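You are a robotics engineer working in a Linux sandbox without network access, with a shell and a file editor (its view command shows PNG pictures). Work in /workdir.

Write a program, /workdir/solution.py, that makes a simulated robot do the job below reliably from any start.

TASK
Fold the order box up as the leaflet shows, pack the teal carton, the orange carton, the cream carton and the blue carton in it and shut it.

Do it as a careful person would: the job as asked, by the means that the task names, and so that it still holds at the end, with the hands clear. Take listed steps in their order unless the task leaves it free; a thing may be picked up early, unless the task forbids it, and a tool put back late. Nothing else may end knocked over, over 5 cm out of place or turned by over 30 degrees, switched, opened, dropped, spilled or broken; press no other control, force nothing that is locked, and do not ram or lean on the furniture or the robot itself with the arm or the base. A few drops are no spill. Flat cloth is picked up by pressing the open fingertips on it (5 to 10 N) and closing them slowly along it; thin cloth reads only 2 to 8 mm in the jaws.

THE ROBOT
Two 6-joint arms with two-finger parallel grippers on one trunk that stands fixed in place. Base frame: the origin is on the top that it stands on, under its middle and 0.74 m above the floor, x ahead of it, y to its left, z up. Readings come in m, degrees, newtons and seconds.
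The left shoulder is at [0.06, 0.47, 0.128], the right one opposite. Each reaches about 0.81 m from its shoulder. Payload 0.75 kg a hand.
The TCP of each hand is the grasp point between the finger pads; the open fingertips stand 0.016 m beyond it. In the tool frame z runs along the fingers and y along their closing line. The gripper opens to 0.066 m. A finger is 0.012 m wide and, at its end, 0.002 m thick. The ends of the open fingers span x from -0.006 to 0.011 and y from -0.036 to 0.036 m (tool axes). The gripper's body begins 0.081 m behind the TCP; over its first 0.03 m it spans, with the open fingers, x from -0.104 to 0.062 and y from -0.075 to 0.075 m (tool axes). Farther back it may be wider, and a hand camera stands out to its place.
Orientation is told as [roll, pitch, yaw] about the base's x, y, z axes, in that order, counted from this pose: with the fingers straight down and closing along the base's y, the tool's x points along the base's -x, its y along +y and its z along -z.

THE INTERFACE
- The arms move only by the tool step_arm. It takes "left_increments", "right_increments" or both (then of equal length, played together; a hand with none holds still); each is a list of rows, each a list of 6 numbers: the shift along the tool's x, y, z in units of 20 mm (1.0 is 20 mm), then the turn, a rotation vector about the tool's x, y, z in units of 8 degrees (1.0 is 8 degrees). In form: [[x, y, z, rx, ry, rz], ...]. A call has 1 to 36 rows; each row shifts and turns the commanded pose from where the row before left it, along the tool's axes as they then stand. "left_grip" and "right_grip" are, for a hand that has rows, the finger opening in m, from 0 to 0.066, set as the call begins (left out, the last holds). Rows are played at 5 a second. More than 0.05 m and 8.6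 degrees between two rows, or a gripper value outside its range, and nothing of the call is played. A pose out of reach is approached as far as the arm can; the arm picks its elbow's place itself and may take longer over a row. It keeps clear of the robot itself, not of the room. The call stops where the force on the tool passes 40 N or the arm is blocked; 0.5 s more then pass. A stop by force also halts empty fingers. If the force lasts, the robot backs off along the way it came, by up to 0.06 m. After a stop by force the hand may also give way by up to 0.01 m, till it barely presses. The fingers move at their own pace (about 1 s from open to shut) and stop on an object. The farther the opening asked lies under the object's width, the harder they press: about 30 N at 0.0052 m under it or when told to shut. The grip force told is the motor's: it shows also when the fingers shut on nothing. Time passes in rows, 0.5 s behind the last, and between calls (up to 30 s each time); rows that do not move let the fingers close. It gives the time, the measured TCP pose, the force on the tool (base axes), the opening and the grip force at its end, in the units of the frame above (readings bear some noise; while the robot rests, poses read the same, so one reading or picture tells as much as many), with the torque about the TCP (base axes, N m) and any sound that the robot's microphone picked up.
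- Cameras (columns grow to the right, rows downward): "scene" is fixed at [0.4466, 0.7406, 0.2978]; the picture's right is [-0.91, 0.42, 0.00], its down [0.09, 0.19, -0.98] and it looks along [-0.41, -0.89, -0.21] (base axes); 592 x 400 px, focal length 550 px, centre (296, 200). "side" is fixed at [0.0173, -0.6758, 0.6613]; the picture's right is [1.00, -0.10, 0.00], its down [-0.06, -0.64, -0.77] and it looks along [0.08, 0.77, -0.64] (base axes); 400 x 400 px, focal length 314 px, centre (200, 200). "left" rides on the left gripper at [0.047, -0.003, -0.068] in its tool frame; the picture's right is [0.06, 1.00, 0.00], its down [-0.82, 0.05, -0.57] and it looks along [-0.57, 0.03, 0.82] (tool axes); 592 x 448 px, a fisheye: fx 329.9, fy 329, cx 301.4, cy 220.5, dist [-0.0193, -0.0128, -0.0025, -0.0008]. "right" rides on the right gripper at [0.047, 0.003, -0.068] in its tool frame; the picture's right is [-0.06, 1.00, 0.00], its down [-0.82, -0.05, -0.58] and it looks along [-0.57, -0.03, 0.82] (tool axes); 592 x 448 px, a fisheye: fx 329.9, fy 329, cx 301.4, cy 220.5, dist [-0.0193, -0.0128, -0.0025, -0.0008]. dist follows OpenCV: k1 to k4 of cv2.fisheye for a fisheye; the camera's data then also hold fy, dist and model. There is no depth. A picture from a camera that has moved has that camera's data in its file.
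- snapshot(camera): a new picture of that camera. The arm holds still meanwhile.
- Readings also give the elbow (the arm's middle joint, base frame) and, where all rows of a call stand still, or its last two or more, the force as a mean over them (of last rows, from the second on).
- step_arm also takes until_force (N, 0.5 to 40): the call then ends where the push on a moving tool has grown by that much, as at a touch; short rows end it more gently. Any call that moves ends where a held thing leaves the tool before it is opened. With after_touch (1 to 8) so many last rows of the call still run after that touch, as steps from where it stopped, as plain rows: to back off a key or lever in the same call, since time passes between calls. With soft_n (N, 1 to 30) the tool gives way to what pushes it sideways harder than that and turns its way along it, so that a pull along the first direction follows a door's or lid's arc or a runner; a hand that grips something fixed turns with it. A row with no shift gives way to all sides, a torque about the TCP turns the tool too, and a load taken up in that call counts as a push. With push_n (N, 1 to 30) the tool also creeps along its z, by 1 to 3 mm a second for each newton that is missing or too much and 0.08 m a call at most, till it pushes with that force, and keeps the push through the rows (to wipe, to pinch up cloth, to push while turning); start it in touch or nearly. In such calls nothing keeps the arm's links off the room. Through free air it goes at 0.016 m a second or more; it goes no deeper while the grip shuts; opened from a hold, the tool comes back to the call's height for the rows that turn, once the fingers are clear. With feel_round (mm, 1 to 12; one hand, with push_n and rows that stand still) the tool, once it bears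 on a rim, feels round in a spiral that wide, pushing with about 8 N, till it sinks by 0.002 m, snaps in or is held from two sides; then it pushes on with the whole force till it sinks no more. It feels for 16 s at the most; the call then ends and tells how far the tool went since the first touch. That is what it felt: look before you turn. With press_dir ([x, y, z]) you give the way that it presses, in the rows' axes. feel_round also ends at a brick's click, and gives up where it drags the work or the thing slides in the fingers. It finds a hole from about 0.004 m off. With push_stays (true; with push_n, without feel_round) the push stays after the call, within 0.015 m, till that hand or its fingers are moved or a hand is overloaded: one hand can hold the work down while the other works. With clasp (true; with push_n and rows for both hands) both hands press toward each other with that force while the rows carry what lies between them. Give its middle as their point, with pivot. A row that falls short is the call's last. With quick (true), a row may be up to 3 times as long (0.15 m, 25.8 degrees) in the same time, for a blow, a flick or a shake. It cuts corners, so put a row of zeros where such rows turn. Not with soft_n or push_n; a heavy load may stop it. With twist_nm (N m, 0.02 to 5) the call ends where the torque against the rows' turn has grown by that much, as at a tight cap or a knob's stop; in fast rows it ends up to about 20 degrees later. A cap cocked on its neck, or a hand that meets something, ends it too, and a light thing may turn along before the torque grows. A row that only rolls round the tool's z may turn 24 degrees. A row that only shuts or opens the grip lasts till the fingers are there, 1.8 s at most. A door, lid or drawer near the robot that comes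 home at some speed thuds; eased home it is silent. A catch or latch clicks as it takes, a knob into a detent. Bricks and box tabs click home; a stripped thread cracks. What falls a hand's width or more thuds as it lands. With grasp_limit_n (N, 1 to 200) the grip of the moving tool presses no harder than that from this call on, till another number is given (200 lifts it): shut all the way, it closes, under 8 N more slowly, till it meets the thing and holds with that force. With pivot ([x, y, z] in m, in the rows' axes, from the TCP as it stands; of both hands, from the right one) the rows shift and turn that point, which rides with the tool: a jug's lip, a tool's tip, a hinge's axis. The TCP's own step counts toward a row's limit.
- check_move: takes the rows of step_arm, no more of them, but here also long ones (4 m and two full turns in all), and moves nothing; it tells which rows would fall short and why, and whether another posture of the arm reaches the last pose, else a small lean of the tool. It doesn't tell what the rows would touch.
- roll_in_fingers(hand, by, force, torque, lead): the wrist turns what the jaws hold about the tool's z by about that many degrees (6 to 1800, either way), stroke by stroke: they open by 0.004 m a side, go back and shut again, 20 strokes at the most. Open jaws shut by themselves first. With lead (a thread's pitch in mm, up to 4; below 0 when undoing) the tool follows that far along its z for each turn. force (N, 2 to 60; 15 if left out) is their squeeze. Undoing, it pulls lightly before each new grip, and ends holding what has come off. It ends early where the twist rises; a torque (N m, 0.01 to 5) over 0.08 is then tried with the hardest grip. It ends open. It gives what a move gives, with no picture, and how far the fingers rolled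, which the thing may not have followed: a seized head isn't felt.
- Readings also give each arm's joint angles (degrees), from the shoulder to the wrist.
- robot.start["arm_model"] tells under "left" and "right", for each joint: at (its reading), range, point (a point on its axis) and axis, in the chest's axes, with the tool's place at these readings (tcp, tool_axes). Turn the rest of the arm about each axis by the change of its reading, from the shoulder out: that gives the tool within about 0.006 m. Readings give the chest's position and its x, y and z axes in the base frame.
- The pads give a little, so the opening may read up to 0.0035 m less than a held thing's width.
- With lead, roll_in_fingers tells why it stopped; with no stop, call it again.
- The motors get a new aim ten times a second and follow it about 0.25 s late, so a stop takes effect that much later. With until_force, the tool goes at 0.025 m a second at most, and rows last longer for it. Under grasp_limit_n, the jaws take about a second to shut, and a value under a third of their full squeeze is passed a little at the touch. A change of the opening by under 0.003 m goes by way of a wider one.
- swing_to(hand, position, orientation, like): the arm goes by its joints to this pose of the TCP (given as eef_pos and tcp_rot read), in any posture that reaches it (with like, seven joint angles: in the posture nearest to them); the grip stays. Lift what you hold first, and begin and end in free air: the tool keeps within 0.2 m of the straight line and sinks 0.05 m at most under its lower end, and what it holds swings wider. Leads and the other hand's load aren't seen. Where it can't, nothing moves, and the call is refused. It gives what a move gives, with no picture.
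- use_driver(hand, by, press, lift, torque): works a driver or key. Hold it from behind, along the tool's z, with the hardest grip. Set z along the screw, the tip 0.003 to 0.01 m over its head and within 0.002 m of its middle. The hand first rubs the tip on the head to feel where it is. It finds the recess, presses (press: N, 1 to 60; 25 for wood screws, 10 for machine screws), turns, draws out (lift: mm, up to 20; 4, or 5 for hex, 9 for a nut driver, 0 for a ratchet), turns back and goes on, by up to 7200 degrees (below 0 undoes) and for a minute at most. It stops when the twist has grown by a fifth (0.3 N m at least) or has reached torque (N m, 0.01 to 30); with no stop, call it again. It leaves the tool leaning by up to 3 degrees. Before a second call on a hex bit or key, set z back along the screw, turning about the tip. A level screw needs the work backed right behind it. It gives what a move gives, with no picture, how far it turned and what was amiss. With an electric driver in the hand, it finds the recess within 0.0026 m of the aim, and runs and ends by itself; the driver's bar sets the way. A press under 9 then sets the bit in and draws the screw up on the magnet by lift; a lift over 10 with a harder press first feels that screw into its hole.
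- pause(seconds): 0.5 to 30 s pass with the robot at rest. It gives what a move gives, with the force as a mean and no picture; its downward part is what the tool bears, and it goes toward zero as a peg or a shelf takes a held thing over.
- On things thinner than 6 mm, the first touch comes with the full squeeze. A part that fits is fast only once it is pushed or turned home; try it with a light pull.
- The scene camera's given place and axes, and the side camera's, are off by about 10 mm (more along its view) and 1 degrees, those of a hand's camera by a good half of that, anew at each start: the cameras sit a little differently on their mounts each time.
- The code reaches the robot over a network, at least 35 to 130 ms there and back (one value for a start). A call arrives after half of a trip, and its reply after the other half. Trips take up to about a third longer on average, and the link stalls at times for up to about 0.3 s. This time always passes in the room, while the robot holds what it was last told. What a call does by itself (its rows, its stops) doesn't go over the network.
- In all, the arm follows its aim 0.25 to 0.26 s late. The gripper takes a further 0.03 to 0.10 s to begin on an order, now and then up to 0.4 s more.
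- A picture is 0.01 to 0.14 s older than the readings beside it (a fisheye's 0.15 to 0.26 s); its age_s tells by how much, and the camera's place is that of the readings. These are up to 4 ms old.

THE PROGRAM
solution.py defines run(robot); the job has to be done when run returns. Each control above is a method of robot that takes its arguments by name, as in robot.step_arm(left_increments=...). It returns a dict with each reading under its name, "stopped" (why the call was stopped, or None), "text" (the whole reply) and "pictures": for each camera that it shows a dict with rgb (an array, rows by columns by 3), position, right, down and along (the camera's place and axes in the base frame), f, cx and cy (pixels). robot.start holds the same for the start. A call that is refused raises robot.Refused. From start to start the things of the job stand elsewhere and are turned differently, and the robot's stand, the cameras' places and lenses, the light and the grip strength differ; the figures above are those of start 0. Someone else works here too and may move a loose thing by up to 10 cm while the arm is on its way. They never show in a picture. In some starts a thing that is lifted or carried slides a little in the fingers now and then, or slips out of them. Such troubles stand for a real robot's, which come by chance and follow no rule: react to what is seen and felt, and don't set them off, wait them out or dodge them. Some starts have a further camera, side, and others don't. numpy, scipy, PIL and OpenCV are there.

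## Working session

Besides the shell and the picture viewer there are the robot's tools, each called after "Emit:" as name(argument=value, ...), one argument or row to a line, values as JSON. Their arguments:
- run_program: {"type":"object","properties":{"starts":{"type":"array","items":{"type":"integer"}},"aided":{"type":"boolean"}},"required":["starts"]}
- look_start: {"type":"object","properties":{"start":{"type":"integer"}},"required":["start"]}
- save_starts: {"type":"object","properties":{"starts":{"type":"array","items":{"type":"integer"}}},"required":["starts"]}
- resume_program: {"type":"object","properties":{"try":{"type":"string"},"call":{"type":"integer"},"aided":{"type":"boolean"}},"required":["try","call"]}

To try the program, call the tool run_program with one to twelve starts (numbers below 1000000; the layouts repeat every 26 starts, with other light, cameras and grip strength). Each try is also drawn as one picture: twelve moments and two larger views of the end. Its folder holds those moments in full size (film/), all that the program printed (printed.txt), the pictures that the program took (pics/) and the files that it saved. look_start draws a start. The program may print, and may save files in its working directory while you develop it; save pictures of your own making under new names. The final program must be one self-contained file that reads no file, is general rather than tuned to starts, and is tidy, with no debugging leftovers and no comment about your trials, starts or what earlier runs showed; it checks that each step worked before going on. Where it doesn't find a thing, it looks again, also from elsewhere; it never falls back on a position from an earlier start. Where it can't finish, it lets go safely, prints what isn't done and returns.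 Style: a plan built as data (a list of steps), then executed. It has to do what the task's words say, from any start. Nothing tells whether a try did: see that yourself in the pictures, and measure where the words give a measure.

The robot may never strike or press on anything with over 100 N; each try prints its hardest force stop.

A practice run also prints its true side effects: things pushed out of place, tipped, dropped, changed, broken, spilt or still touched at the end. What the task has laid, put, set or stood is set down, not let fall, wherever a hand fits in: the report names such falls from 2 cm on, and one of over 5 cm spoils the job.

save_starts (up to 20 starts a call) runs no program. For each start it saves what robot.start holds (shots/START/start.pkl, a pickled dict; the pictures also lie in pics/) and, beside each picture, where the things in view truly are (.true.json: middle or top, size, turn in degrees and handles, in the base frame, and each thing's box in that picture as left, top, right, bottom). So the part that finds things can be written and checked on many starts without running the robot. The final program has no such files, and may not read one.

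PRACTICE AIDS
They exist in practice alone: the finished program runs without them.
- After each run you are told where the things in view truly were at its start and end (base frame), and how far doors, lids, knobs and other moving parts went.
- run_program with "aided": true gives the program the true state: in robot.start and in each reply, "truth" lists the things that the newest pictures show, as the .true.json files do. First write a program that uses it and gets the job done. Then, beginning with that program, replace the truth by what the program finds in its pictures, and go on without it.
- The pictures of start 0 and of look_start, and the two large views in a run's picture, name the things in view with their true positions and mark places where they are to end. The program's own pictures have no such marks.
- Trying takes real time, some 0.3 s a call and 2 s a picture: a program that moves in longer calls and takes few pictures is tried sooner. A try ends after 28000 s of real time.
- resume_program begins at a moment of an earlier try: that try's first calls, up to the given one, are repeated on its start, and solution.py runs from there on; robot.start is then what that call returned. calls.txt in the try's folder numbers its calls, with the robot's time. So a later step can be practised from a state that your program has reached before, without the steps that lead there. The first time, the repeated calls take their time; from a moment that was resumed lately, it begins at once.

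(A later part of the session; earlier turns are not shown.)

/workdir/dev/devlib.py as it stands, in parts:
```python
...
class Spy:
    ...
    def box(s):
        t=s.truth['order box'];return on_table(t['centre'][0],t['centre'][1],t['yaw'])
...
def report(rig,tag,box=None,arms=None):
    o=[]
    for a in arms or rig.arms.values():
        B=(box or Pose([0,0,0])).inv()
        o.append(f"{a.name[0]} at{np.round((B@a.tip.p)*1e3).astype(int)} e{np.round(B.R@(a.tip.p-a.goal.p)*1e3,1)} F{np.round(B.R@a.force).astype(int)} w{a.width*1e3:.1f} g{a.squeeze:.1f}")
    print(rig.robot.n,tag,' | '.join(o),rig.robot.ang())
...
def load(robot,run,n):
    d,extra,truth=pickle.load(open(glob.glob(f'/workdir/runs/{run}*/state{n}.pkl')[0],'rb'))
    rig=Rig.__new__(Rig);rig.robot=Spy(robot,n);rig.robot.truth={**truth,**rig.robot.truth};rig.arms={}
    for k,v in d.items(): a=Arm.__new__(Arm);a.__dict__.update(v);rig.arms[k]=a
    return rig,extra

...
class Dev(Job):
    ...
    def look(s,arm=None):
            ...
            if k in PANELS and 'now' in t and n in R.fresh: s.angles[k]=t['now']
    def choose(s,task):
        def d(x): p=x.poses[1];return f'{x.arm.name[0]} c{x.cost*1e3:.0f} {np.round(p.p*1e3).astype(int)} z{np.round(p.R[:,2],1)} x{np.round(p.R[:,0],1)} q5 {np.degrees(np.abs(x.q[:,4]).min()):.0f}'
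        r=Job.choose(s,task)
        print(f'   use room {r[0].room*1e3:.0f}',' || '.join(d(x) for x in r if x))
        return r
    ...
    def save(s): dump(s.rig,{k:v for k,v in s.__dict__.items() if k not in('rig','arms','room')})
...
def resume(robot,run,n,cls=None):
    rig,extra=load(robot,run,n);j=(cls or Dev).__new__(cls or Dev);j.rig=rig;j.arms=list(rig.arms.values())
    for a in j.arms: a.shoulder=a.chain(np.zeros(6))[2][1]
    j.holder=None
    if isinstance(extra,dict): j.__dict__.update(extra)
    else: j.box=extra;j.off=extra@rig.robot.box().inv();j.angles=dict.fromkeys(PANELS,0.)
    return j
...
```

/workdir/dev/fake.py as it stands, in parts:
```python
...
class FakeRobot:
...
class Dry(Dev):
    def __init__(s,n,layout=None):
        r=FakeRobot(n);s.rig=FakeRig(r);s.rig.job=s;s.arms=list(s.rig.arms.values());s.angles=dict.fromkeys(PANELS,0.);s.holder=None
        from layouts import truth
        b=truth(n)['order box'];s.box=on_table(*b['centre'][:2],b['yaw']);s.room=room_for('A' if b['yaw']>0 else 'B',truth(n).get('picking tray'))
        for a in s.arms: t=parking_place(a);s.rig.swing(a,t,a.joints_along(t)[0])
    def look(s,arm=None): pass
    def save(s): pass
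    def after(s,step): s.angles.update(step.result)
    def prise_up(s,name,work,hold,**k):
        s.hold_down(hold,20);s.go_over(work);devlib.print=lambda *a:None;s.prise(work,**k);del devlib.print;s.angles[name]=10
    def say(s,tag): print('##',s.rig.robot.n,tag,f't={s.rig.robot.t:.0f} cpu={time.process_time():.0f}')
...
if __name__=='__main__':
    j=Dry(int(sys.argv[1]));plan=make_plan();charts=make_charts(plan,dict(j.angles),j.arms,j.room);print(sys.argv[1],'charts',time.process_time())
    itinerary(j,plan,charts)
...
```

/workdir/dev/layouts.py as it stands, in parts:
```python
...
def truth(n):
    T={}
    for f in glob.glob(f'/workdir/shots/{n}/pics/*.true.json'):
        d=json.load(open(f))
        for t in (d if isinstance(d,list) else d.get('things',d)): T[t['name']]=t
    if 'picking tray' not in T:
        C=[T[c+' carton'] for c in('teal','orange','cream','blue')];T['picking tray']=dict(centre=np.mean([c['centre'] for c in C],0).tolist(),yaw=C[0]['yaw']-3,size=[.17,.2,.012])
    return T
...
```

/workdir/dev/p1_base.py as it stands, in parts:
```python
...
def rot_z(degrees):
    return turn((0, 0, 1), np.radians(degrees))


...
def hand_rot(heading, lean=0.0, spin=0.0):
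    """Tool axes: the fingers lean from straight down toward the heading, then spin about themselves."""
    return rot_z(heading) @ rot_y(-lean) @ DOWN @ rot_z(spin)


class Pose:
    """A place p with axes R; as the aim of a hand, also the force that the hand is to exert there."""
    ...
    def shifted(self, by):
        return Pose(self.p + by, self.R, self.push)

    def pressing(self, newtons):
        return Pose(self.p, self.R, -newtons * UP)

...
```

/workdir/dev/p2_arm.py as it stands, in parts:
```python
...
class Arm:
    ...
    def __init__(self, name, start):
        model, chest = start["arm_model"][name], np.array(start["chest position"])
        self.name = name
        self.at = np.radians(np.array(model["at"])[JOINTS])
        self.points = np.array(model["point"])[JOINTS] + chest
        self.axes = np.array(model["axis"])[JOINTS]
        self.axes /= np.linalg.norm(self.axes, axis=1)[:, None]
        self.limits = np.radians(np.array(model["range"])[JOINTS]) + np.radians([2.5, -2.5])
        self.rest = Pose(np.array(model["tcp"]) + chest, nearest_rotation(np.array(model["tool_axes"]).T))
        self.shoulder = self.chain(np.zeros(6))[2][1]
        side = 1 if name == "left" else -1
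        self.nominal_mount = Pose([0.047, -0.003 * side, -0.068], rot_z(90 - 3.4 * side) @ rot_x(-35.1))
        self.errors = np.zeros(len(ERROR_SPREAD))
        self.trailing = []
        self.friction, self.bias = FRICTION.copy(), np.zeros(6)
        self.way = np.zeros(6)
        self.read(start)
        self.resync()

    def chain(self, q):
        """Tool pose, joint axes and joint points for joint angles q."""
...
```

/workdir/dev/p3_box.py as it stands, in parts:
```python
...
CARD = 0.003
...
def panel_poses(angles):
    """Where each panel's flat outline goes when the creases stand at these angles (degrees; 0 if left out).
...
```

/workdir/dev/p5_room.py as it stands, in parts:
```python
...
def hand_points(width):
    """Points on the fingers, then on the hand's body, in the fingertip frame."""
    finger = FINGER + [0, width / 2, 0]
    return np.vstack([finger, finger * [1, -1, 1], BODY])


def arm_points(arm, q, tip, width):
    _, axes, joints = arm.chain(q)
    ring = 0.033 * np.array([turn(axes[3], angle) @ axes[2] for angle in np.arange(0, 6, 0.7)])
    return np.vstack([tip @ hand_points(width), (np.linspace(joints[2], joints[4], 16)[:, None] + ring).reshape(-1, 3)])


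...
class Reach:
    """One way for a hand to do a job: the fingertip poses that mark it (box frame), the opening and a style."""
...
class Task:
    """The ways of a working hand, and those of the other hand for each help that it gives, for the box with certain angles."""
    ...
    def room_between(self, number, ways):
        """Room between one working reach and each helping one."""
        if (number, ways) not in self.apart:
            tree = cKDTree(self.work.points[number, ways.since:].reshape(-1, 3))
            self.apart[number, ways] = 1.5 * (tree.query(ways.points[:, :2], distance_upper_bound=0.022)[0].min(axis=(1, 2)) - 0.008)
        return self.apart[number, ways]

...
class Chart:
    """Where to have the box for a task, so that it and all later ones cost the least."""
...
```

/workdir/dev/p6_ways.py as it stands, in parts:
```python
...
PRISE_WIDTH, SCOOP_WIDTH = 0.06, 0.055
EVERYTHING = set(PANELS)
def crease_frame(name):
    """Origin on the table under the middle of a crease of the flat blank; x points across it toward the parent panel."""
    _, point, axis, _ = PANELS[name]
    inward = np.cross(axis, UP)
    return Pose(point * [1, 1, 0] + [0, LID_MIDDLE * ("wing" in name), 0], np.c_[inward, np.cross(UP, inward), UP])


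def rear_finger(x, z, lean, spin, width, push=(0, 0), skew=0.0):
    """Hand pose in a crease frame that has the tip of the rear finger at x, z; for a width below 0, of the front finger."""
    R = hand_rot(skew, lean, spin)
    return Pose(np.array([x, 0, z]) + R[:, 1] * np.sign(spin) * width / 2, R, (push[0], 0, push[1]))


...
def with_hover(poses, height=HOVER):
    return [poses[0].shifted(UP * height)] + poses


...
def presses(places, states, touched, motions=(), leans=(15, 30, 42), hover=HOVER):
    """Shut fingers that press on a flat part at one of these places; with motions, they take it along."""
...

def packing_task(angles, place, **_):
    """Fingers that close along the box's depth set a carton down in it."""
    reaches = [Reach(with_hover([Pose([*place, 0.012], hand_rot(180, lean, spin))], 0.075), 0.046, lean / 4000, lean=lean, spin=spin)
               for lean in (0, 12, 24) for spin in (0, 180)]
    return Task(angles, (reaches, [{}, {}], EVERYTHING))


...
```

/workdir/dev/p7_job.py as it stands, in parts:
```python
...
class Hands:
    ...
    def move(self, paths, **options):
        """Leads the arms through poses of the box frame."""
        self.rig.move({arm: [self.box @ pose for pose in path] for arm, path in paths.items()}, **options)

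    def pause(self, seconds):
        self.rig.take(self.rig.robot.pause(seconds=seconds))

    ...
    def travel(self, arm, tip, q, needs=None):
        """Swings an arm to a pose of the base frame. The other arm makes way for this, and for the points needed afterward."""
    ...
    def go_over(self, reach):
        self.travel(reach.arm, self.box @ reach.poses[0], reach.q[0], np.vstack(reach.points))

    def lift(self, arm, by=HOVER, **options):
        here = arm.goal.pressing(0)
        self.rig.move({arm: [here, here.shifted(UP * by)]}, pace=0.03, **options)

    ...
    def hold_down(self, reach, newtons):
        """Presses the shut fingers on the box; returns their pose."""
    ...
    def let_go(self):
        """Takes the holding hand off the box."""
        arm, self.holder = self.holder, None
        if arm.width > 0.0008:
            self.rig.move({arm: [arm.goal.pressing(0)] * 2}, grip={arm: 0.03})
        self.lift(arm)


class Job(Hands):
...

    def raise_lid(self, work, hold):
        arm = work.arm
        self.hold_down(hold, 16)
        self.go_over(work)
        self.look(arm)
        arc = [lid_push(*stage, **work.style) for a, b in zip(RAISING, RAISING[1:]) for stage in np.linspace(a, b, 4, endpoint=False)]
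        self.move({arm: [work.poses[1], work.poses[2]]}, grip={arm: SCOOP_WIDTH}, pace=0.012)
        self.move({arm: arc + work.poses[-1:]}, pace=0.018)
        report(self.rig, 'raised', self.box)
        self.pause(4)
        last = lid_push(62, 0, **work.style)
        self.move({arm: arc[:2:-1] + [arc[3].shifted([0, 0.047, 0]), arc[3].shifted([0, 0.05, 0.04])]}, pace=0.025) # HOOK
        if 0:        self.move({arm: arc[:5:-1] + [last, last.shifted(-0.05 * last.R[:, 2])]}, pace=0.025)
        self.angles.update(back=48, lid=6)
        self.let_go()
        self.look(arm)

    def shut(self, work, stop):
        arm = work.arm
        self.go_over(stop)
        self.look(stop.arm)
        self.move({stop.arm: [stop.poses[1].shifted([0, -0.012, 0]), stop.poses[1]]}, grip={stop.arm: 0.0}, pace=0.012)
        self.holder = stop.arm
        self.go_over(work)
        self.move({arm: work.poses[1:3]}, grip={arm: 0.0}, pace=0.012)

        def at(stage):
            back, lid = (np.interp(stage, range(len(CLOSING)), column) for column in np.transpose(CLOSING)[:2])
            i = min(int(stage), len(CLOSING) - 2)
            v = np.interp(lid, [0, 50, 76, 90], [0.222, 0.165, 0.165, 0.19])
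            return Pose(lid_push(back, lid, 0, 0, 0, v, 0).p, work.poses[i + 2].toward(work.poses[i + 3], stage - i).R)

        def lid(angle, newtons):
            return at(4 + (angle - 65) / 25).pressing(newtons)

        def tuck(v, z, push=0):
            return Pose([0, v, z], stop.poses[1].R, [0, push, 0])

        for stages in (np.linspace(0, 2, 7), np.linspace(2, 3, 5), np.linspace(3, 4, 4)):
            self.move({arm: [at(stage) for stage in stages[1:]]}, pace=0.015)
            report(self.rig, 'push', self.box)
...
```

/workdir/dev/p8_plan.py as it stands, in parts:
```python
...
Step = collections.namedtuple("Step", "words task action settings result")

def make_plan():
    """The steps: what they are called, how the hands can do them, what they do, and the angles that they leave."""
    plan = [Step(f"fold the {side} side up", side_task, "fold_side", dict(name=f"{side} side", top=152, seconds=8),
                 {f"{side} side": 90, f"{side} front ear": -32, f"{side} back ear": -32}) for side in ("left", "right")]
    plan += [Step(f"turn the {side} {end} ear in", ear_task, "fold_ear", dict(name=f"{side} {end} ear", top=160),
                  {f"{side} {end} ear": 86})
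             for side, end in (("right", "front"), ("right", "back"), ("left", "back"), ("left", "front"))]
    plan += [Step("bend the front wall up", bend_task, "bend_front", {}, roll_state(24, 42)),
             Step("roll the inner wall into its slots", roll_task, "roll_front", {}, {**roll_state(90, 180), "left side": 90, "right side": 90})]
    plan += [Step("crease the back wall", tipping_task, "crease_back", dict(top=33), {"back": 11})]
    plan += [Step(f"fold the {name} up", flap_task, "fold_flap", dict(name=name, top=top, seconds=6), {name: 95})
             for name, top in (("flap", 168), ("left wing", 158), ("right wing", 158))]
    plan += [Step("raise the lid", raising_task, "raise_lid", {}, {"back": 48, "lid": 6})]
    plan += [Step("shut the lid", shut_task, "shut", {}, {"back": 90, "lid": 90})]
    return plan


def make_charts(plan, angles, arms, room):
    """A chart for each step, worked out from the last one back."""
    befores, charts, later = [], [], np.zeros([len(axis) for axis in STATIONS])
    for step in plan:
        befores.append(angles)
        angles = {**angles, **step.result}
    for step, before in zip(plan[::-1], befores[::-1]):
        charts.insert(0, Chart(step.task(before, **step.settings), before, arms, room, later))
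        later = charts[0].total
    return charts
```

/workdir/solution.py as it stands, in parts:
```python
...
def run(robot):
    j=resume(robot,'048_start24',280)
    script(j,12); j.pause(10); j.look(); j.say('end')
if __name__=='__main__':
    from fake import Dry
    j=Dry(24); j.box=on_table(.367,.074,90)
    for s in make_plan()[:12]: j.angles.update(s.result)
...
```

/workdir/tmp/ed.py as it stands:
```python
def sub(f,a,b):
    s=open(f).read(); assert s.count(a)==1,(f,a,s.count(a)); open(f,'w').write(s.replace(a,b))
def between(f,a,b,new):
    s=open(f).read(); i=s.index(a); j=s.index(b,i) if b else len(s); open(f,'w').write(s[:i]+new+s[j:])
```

```bash
cd /workdir
python3 - <<'EOF'
import sys; sys.path.insert(0,'tmp')
from ed import *
f='dev/p3_box.py'
open(f,'a').write('''
# The cartons: length, width and height, and the place of each in the box.
CARTONS = {"teal": (0.058, 0.042, 0.02), "orange": (0.062, 0.04, 0.018), "cream": (0.05, 0.036, 0.018), "blue": (0.054, 0.04, 0.02)}
PLACES = {"teal": (-0.036, -0.019), "orange": (0.036, -0.02), "cream": (-0.034, 0.028), "blue": (0.034, 0.029)}
''')
f='dev/p6_ways.py'
between(f,'def packing_task(',None,'''def gripping(carton, heading, lean, spin):
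    """Hand pose across a carton, which is given by the middle of its underside, with x along its length."""
    return carton @ Pose([0, 0, 0.009], hand_rot(heading, lean, spin))


GRIPS = list(itertools.product((0, 180), (0, 12, 24), (0, 180)))


def packing_task(angles, hands, **_):
    """The hand on the tray's side reaches all places in the box."""
    reaches = [Reach(with_hover([gripping(Pose([*place, CARD]), *grip) for place in PLACES.values()], 0.07), 0.034, grip[1] / 4000)
               for grip in GRIPS]
    return Task(angles, (reaches, [{}] * 5, EVERYTHING), hands=hands)


def carton_task(angles, carton, place):
    """A hand takes a carton from where it lies to its place in the box."""
    reaches = []
    for (heading, lean, spin), turned in itertools.product(GRIPS, (0, 180)):
        taking, setting = gripping(carton, heading + turned, lean, spin), gripping(Pose([*place, CARD]), heading, lean, spin)
        poses = [taking.shifted(UP * 0.07), taking.shifted(UP * 0.03), setting.shifted(UP * 0.07), setting]
        reaches.append(Reach(poses, 0.034, lean / 4000, grip=(heading + turned, lean, spin)))
    return Task(angles, (reaches, [{}] * 4, EVERYTHING))


def touching(angles, name, v, R):
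    """Hand pose with the shut fingertips against the outside of a panel, on the box's middle line."""
    panel = panel_poses(angles)[name]
    return Pose(panel @ [0, v, -np.abs(panel.R[:, 2] @ R[:, :2]) @ [0.0052, 0.002]], R)


def lid_push(back, lid, lean, spin, skew):
    """Hand pose with the tip of the rear finger on the outside of the lid."""
    frame = crease_frame("back")
    x, _, z = frame.inv() @ (panel_poses({"back": back, "lid": lid})["lid"] @ [0, 0.237, -0.002])
    return frame @ rear_finger(x, z, lean, spin, SCOOP_WIDTH, skew=skew)


RAISING = [(4, 0), (45, 0), (90, 0), (90, 25)]  # angles of the back wall and the lid


def raising_task(angles):
    """A finger gets under the sloping lid and pushes it past upright, so that its crease gives too."""
    reaches = []
    for spin, skew, lean in itertools.product((90, -90), (0, 20, -20, 35, -35), (40, 32)):
        poses = [lid_push(*stage, lean, spin, skew) for stage in RAISING]
        reaches.append(Reach([poses[0].shifted(-0.075 * poses[0].R[:, 2])] + poses, SCOOP_WIDTH,
                             abs(skew) / 8000 + (40 - lean) / 4000, style=(lean, spin, skew)))
    states = [{}] * 2 + [{"back": back, "lid": lid} for back, lid in RAISING[1:]]
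    places = [(0, -0.015), (0.03, -0.02), (-0.03, -0.02), (0, -0.03), (0.055, -0.015), (-0.055, -0.015)]
    return Task(angles, (reaches, states, {"lid", "flap"}), presses(places, states[1:], {"floor"}))


# Angles of the back wall and the lid, the finger's place on the lid, and how far the hand has risen from its first lean to its last.
CLOSING = [(30, 0, 0.222, 0), (60, 0, 0.222, 0), (90, 0, 0.218, 0.2), (90, 40, 0.172, 0.6), (90, 66, 0.165, 0.85), (90, 90, 0.165, 1)]


def closing(stage, first, last, spin, skew):
    back, lid, v, part = (np.interp(stage, range(len(CLOSING)), column) for column in np.transpose(CLOSING))
    return touching({"back": back, "lid": lid}, "lid", v, hand_rot(skew - 90, first + (last - first) * part, spin))


def tucking(lid, flap, R):
    return touching({"back": 90, "lid": lid, "flap": flap}, "flap", 0.2527 + np.interp(lid, [68, 76], [0.03, 0.027]), R)


def shut_task(angles):
    """Shut fingers push the lid over, while the other hand stands against the front wall and then tucks the flap in."""
    reaches, stops = [], []
    for style in itertools.product((50, 40), (15, 32), (0, 90, -90), (0, 20, -20, 40, -40)):
        poses = [closing(stage, *style) for stage in range(len(CLOSING))]
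        reaches.append(Reach(with_hover([poses[0].shifted([0, 0.025, 0])] + poses, 0.04), 0.0,
                             abs(style[3]) / 8000 + (50 - style[0]) / 5000, style=style))
    states = [{}] * 3 + [{"back": back, "lid": lid} for back, lid, *_ in CLOSING[1:]]
    for spin, skew, lean in itertools.product((0, 90, -90, 180), (0, 25, -25, 45, -45), (42, 52)):
        R = hand_rot(90 + skew, lean, spin)
        stop = touching({"front": 90}, "front", -0.105, R).shifted([0, -0.001, 0])
        stops.append(Reach([stop.shifted([0, -0.025, 0.05]), stop, tucking(68, 105, R)], 0.0, abs(skew) / 6000 + (52 - lean) / 8000))
    return Task(angles, (reaches, states, {"lid", "flap"}),
                (stops, [states[2], states[5], {"back": 90, "lid": 68, "flap": 105}], {"front", "top", "inner", "flap"}, -2))
''')
f='dev/p5_room.py'
sub(f,"    return np.vstack([tip @ hand_points(width), (np","    return np.vstack([tip @ hand_points(width), tip @ arm.load, (np")
sub(f,"tree.query(ways.points[:, :2], distance_upper_bound","tree.query(ways.points[:, :3], distance_upper_bound")
sub('dev/p2_arm.py','        self.trailing = []\n','        self.trailing, self.load = [], np.zeros((0, 3))  # load: points round a thing in the hand\n')
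sub('dev/devlib.py','    for a in j.arms: a.shoulder=a.chain(np.zeros(6))[2][1]','    for a in j.arms: a.shoulder=a.chain(np.zeros(6))[2][1];a.load=np.zeros((0,3))')
sub('dev/devlib.py','    def choose(s,task):','''    def find_carton(s,name,arm=None):
        if arm: s.look(arm)
        t=s.rig.robot.truth[name+' carton'];return s.off@Pose(np.subtract(t['centre'],[0,0,CARTONS[name][2]/2]),rot_z(t['yaw']))
    def choose(s,task):''')
sub('dev/fake.py','    def save(s): pass','''    def save(s): pass
    def find_carton(s,name,arm=None):
        from layouts import truth
        t=truth(s.n)[name+' carton'];return Pose([*t['centre'][:2],.004],rot_z(t['yaw']))''')
sub('dev/fake.py','        r=FakeRobot(n);','        s.n=n;r=FakeRobot(n);')
f='dev/p8_plan.py'
sub(f,'def make_plan():','def make_plan(packer):')
between(f,'    plan += [Step(f"fold the {name} up", flap_task','    plan += [Step("shut','''    plan += [Step(f"fold the {name} up", flap_task, "fold_flap", dict(name=name, top=top, seconds=seconds), {name: rest})
             for name, top, seconds, rest in (("flap", 116, 1, 60), ("left wing", 160, 6, 90), ("right wing", 160, 6, 90))]
    plan += [Step("raise the lid", raising_task, "raise_lid", {}, {"back": 48, "lid": 6})]
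    plan += [Step(f"pack the {name} carton", packing_task, "pack", dict(name=name, hands=[packer]), {}) for name in CARTONS]
''')
sub(f,'''        charts.insert(0, Chart(step.task(before, **step.settings), before, arms, room, later))
''','''        same = step.task is packing_task and step is not plan[-2]
        charts.insert(0, charts[0] if same else Chart(step.task(before, **step.settings), before, arms, room, later))
''')
f='dev/p7_job.py'
between(f,'    def raise_lid(',None,'''    def raise_lid(self, work, hold):
        arm = work.arm
        self.hold_down(hold, 16)
        self.go_over(work)
        self.look(arm)
        arc = [lid_push(*stage, *work.style) for a, b in zip(RAISING, RAISING[1:]) for stage in np.linspace(a, b, 4, endpoint=False)]
        self.move({arm: work.poses[:1] * 3 + arc + work.poses[-1:]}, grip={arm: SCOOP_WIDTH}, pace=0.018)
        report(self.rig, 'raised', self.box)
        self.pause(3)
        last = lid_push(62, 0, *work.style)
        self.move({arm: arc[:5:-1] + [last, last.shifted(-0.06 * last.R[:, 2])]}, pace=0.025)
        self.angles.update(back=48, lid=6)
        self.let_go()
        self.look(arm)

    def pack(self, _, name, hands):
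        length, width, height = CARTONS[name]
        carton = self.find_carton(name)
        work, = self.choose(carton_task(self.angles, self.box.inv() @ carton, PLACES[name]))
        arm, setting = work.arm, work.poses[3]
        self.go_over(work)
        carton = self.find_carton(name, arm)
        taking = gripping(carton, *work.grip)
        self.rig.move({arm: [taking.shifted(UP * 0.04)] * 2 + [taking]}, grip={arm: OPEN}, pace=0.015)
        report(self.rig, 'down', self.box, [arm])
        self.rig.move({arm: [taking] * 5}, grip={arm: 0.0}, grasp_limit_n=18)
        report(self.rig, 'grip', self.box, [arm])
        self.lift(arm, 0.06)
        corners = np.array(list(itertools.product(np.linspace(-0.5, 0.5, 4), (-0.5, 0, 0.5), (0, 1)))) * CARTONS[name]
        arm.load = (taking.inv() @ carton) @ corners
        self.travel(arm, self.box @ work.poses[2], work.q[2], np.vstack(work.points))
        self.look(arm)
        self.move({arm: [work.poses[2], setting.shifted(UP * 0.012), setting.shifted(UP * 0.005), setting.shifted(UP * -0.001)]}, pace=0.015)
        report(self.rig, 'set', self.box, [arm])
        arm.load = arm.load[:0]
        self.move({arm: [setting] * 3 + [setting.shifted(UP * 0.02), work.poses[2]]}, grip={arm: arm.width + 0.007}, grasp_limit_n=200, pace=0.015)
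        print('   carton', self.box.inv() @ self.find_carton(name, arm).p * 1e3)

    def shut(self, work, stop):
        arm, R = work.arm, stop.poses[1].R
        self.go_over(stop)
        self.look(stop.arm)
        self.move({stop.arm: [stop.poses[1].shifted([0, -0.015, 0]), stop.poses[1]]}, grip={stop.arm: 0.0}, pace=0.012)
        self.holder = stop.arm
        self.go_over(work)

        def lid(angle, newtons):
            return closing(4 + (angle - 66) / 24, *work.style).pressing(newtons)

        self.move({arm: work.poses[1:3] + [closing(stage, *work.style) for stage in np.linspace(0, 2, 7)]}, grip={arm: 0.0}, pace=0.015)
        report(self.rig, 'push', self.box)
        self.move({arm: [closing(stage, *work.style).pressing(2 * (stage - 2)) for stage in np.linspace(2, 4, 7)]}, pace=0.012)
        report(self.rig, 'push', self.box)
        out = stop.poses[1].shifted([0, -0.028, 0])
        self.move({stop.arm: [out, out.shifted(UP * 0.06), tucking(66, 40, R).shifted([0, -0.008, 0.004])]})
        report(self.rig, 'ready', self.box)
        self.move({arm: [lid(66, 4)], stop.arm: [tucking(66, angle, R) for angle in np.linspace(45, 105, 6)]}, pace=0.008)
        report(self.rig, 'tuck', self.box)
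        for angle in (70, 74, 77):
            self.move({arm: [lid(angle, 6)], stop.arm: [tucking(angle, 105, R)]}, pace=0.006)
            report(self.rig, f'tuck {angle}', self.box)
        self.move({arm: [lid(79, 6)], stop.arm: [tucking(77, 105, R).shifted([0, -0.03, 0.004])]}, pace=0.008)
        report(self.rig, 'out', self.box)
        for angle, newtons in ((85, 7), (90, 9), (90, 15)):
            self.move({arm: [lid(angle, newtons)]}, pace=0.006)
            report(self.rig, f'push {angle}', self.box, [arm])
        self.pause(5)
        self.move({arm: [lid(90, 0).shifted(UP * 0.012)]}); report(self.rig, 'ease', self.box, [arm])
        self.move({arm: [lid(90, 0).shifted([0, 0.06, 0.09])], stop.arm: [stop.poses[0]]}); report(self.rig, 'ease', self.box, [arm])
        self.angles.update(back=90, lid=90)
        self.holder = None
        self.look(arm)
''')
EOF
sed -i 's/make_plan()/make_plan("right")/g' solution.py
sed -i 's/plan=make_plan();charts=make_charts/plan=make_plan("left" if j.box.yaw>0 else "right");charts=make_charts/' dev/fake.py
sed -i "s/'048_start24',280/'048_start24',225/; s/script(j,12)/script(j,9)/g; s/\[:12\]/[:9]/; s/on_table(.367,.074,90)/on_table(.341,.102,90)/" solution.py
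time OMP_NUM_THREADS=1 python3 solution.py 2>&1 | grep -v over | tail -40
```

```text
   use room 18 l c0 [ 50 283  19] z[ 0.  -0.6 -0.8] x[-1.  0. -0.] q5 66 || r c3 [  0 207   3] z[ 0.4  0.2 -0.9] x[0.8 0.4 0.5] q5 44
## 15 fold the flap up t=30 cpu=121
   use room 9 r c2 [-123  194   19] z[ 0.6  0.1 -0.8] x[-0.2  1.  -0. ] q5 22 || l c3 [-12 190   3] z[-0.4  0.2 -0.9] x[-0.8  0.4  0.5] q5 35
## 30 fold the left wing up t=66 cpu=122
   shift [341. 102.] 90 -> [320.   0.] 60 5
   use room 19 l c3 [ 40 -68  25] z[-0.5  0.  -0.9] x[-0.9 -0.   0.5] q5 44
   use room 20 l c0 [123 190  19] z[-0.6  0.  -0.8] x[ 0.  1. -0.] q5 44 || r c9 [ -8 190   3] z[ 0.5  0.  -0.9] x[-0.  1. -0.] q5 32
## 48 fold the right wing up t=106 cpu=122
   use room 7 l c0 [  0 216  27] z[ 0.  -0.6 -0.8] x[-1.  0. -0.] q5 43 || r c7 [  0 -30   3] z[ 0.   0.3 -1. ] x[-0.   1.   0.3] q5 76
## 56 raise the lid t=129 cpu=122
   use room 20 r c3 [-36 -19  12] z[ 0.2  0.  -1. ] x[-1.   0.  -0.2] q5 50
   use room 20 r c0 [-251  140   43] z[ 0.  0. -1.] x[-0.9 -0.5  0. ] q5 57
  ?? gaps 59 {'room': 0}
  ?? gaps 60 {'room': 0}
  ?? gaps 61 {'room': 0}
   carton [-250.81  140.41    4.  ]
## 65 pack the teal carton t=145 cpu=122
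   use room 20 r c3 [-36 -19  12] z[ 0.2  0.  -1. ] x[-1.   0.  -0.2] q5 50
   use room 17 r c3 [-324  109   43] z[ 0.2  0.1 -1. ] x[-0.9 -0.4 -0.2] q5 42
  ?? gaps 67 {'room': 0}
  ?? gaps 68 {'room': 0}
  ?? gaps 69 {'room': 0}
   carton [-323.72  108.7     4.  ]
## 73 pack the orange carton t=159 cpu=122
   use room 20 r c3 [-36 -19  12] z[ 0.2  0.  -1. ] x[-1.   0.  -0.2] q5 50
   use room 20 r c0 [-213   56   43] z[ 0.  0. -1.] x[-0.9 -0.4  0. ] q5 57
  ?? gaps 75 {'room': 0}
  ?? gaps 76 {'room': 0}
  ?? gaps 77 {'room': 0}
   carton [-213.47   55.73    4.  ]
## 80 pack the cream carton t=171 cpu=122
   use room 20 r c3 [-36 -19  12] z[ 0.2  0.  -1. ] x[-1.   0.  -0.2] q5 50
   use room 18 r c3 [-287   24   43] z[ 0.2  0.1 -1. ] x[-0.9 -0.4 -0.2] q5 43
  ?? gaps 82 {'room': 0}
  ?? gaps 83 {'room': 0}
  ?? gaps 84 {'room': 0}
   carton [-287.25   23.53    4.  ]
## 87 pack the blue carton t=184 cpu=122
   use room 20 l c0 [  0 230  71] z[ 0.  -0.8 -0.6] x[-0.   0.6 -0.8] q5 40 || r c4 [  0 -78  35] z[ 0.3  0.7 -0.6] x[-0.3 -0.6 -0.8] q5 74
## 104 shut the lid t=219 cpu=123
real	2m4.160s
user	2m2.450s
sys	0m0.419s
```

```bash
cd /workdir; cat solution.py; ls runs | tail -5; wc -l dev/*.py
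```

```text
import sys; sys.path.insert(0,'/workdir/dev')
import devlib; from devlib import *
def script(j,first=0,last=99):
    j.room=room_for('B',dict(centre=[.116,-.192],yaw=-96),.49);plan=make_plan("right");charts=cached_charts(j,24,plan)
    j.go(plan[first:last],charts[first:last])
def run(robot):
    j=resume(robot,'048_start24',225)
    script(j,9); j.pause(10); j.look(); j.say('end')
if __name__=='__main__':
    from fake import Dry
    j=Dry(24); j.box=on_table(.341,.102,90)
    for s in make_plan("right")[:9]: j.angles.update(s.result)
    script(j,9)
047_start6
048_start24
049_start24
050_start24
051_start24
    13 dev/cam0.py
    47 dev/coll.py
    11 dev/cover.py
    99 dev/devlib.py
    58 dev/fake.py
    17 dev/hand.py
    25 dev/kin.py
    28 dev/layouts.py
    55 dev/lib0.py
    13 dev/mont.py
   110 dev/p1_base.py
   247 dev/p2_arm.py
    78 dev/p3_box.py
   183 dev/p4_vision.py
   237 dev/p5_room.py
   288 dev/p6_ways.py
   448 dev/p7_job.py
    36 dev/p8_plan.py
    10 dev/plot.py
    17 dev/probe_fit.py
    21 dev/probe_fit2.py
    96 dev/search.py
     7 dev/smap.py
     9 dev/st.py
    36 dev/station.py
    27 dev/survey0.py
    18 dev/tops.py
    75 dev/x_fold.py
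  2309 total
```

Emit:
resume_program(
  try="048_start24",
  call=225,
  aided=true,
)

```text
start 24: the program ran to its end; ended at 693 s after 136 calls; force stops 0; side effects: none; picture: runs/052_start24/film.png
truly, at the start (base frame, m): order box middle [0.165, 0.116, 0.002], turned -100.0 degrees; teal carton middle [0.073, -0.147, 0.014], turned -93.0 degrees; order box inside top [0.167, 0.116, 0.003], turned -100.0 degrees; orange carton middle [0.064, -0.226, 0.013], turned -99.0 degrees; cream carton middle [0.165, -0.157, 0.013], turned -99.0 degrees; blue carton middle [0.156, -0.237, 0.014], turned -93.0 degrees; order box left back ear middle [0.28, 0.218, 0.002], turned to 0.0 degrees (shut 90.0, open 0.0); order box left lid wing middle [0.37, 0.191, 0.002], turned to 0.0 degrees (shut 90.0, open 0.0); order box left side middle [0.186, 0.235, 0.002], turned to 0.0 degrees (shut 90.0, open 0.0); order box left front ear middle [0.09, 0.252, 0.002], turned to -0.0 degrees (shut 90.0, open 0.0); order box lid middle [0.348, 0.084, 0.002], turned to 0.0 degrees (shut 90.0, open 0.0); order box back wall middle [0.259, 0.099, 0.002], turned to -0.0 degrees (shut 90.0, open 0.0)
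truly, at the end (base frame, m): order box middle [0.329, -0.005, 0.002], turned 61.0 degrees; teal carton middle [0.326, -0.045, 0.013], turned -119.0 degrees; order box inside top [0.328, -0.004, 0.003], turned 61.0 degrees; orange carton middle [0.368, 0.015, 0.012], turned -118.0 degrees; cream carton middle [0.292, -0.021, 0.012], turned -120.0 degrees; blue carton middle [0.324, 0.039, 0.013], turned -119.0 degrees; order box lid flap middle [0.283, 0.02, 0.178], turned to 46.8 degrees (shut 90.0, open 0.0); order box lid middle [0.255, 0.036, 0.104], turned to 51.8 degrees (shut 90.0, open 0.0); order box wall top middle [0.389, -0.038, 0.05], turned to 81.8 degrees (shut 90.0, open 0.0); order box front wall middle [0.392, -0.04, 0.026], turned to 89.5 degrees (shut 90.0, open 0.0); order box inner wall middle [0.386, -0.037, 0.027], turned to 97.3 degrees (shut 90.0, open 0.0); order box right lid wing middle [0.314, 0.107, 0.103], turned to 95.0 degrees (shut 90.0, open 0.0); order box left lid wing middle [0.226, -0.053, 0.103], turned to 89.4 degrees (shut 90.0, open 0.0); order box back wall middle [0.254, 0.037, 0.021], turned to 51.8 degrees (shut 90.0, open 0.0); order box left back ear middle [0.234, -0.032, 0.026], turned to 86.5 degrees (shut 90.0, open 0.0); order box right back ear middle [0.302, 0.089, 0.026], turned to 87.1 degrees (shut 90.0, open 0.0)
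truly, parts that move: order box left back ear turns from 90 (shut) to 0 (open) degrees: 0 at the start, 0 to 90.7 on the way, 86.5 at the end; order box left lid wing turns from 90 (shut) to 0 (open) degrees: 0 at the start, 0 to 152 on the way, 89.4 at the end; order box left side turns from 90 (shut) to 0 (open) degrees: 0 at the start, 0 to 89.2 on the way, 89.2 at the end; order box left front ear turns from 90 (shut) to 0 (open) degrees: -0 at the start, -0 to 89.6 on the way, 89.6 at the end; order box lid turns from 90 (shut) to 0 (open) degrees: 0 at the start, -1 to 86.6 on the way, 51.8 at the end; order box back wall turns from 90 (shut) to 0 (open) degrees: -0 at the start, -0.1 to 90.6 on the way, 51.8 at the end; order box wall top turns from 90 (shut) to 0 (open) degrees: 87.7 at the start, 81.8 to 87.7 on the way, 81.8 at the end; order box inner wall turns from 90 (shut) to 0 (open) degrees: 91.4 at the start, 91.4 to 97.3 on the way, 97.3 at the end
.6 -0.  -4. ] F[3 5 2] w0.0 g26.0 | r at[  1 -68  71] e[ 1.1 -9.1 -4.3] F[13 -9 -2] w0.0 g19.0 box [0.329, -0.005, 0.002] 61.0 t0 lbe=90 llw=89? ls=89? lfe=90 l=74 bw=89 fw=90 wt=82 iw=97 rbe=90 rs=90? rlw=95 rfe=90? lf=73
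348 tuck 70 l at[ 1 31 63] e[ 1.   0.9 -4.5] F[3 7 3] w0.0 g25.8 | r at[  1 -66  68] e[ 1.2 -5.5  1.2] F[ 2 -1  3] w0.0 g18.2 box [0.329, -0.005, 0.002] 61.0 t0 lbe=89 llw=89? ls=89? lfe=90 l=80 bw=88 fw=90 wt=82 iw=97 rbe=90 rs=90? rlw=95 rfe=90? lf=64
349 tuck 74 l at[ 1 30 60] e[ 1.2  1.8 -5. ] F[5 8 4] w0.0 g25.6 | r at[  1 -67  61] e[ 1.4 -5.1  2.7] F[ 3 -2  6] w0.0 g18.7 box [0.329, -0.005, 0.002] 61.0 t0 lbe=89 llw=89? ls=89? lfe=90 l=84 bw=88 fw=90 wt=82 iw=97 rbe=89 rs=90? rlw=95 rfe=90? lf=56
350 tuck 77 l at[ 1 30 59] e[ 1.1  2.  -4.2] F[3 5 5] w0.0 g25.7 | r at[  2 -69  59] e[ 1.6 -5.9  6.2] F[-5  1  7] w0.0 g18.3 box [0.329, -0.005, 0.002] 61.0 t0 lbe=89 llw=89? ls=89? lfe=90 l=85 bw=88 fw=90 wt=82 iw=97 rbe=90 rs=90? rlw=95 rfe=90? lf=50
351 out l at[ 1 29 59] e[ 0.8  1.9 -2.8] F[2 5 4] w0.0 g25.9 | r at[  1 -94  57] e[ 1.1 -1.9  1. ] F[-12   7   2] w0.0 g18.6 box [0.329, -0.005, 0.002] 61.0 t0 lbe=90 llw=89? ls=89? lfe=90 l=85 bw=89 fw=90 wt=82 iw=97 rbe=90 rs=90? rlw=95 rfe=90? lf=48
352 push 85 l at[ 1 28 58] e[1.  1.  0.1] F[6 9 9] w0.0 g25.5 box [0.329, -0.005, 0.002] 61.0 t0 lbe=90 llw=89? ls=89? lfe=90 l=85 bw=90 fw=90 wt=82 iw=97 rbe=90 rs=90? rlw=95 rfe=90? lf=43
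353 push 90 l at[ 1 27 57] e[0.7 0.8 3.2] F[ 7 13 14] w0.0 g25.7 box [0.329, -0.005, 0.001] 61.0 t0 lbe=90 llw=89? ls=89? lfe=90 l=85 bw=91 fw=90 wt=82 iw=97 rbe=90 rs=90? rlw=95 rfe=90? lf=36
354 push 90 l at[ 0 27 56] e[0.5 0.8 2.3] F[-4 -1 21] w0.0 g25.7 box [0.329, -0.005, 0.001] 61.0 t0 lbe=91 llw=89? ls=89? lfe=90 l=86 bw=91 fw=90 wt=82 iw=97 rbe=91 rs=90? rlw=95 rfe=90? lf=30
356 ease l at[ 1 27 61] e[ 0.7  0.9 -4.5] F[-1 -1 -3] w0.0 g25.8 box [0.329, -0.005, 0.002] 61.0 t0 lbe=90 llw=89? ls=89? lfe=90 l=80 bw=90 fw=90 wt=82 iw=97 rbe=90 rs=90? rlw=95 rfe=90? lf=43
357 ease l at[ -2  85 140] e[-1.6 -0.6 -4.2] F[-7 -8  1] w0.0 g25.4 box [0.329, -0.005, 0.002] 61.0 t0 lbe=86 llw=89 ls=89? lfe=90 l=52 bw=52 fw=90 wt=82 iw=97 rbe=90? rs=90? rlw=95 rfe=90? lf=47
## 358 shut the lid box [0.329, -0.005, 0.002] 61.0 t0 lbe=86 llw=89 ls=89? lfe=90? l=52 bw=52 fw=90 wt=82 iw=97 rbe=87 rs=90? rlw=95 rfe=90? lf=47
STATE 358
## 361 end box [0.329, -0.005, 0.002] 61.0 t0 lbe=86 llw=89 ls=89? lfe=90? l=52 bw=52 fw=90 wt=82 iw=97 rbe=87 rs=90? rlw=95 rfe=90? lf=47
```

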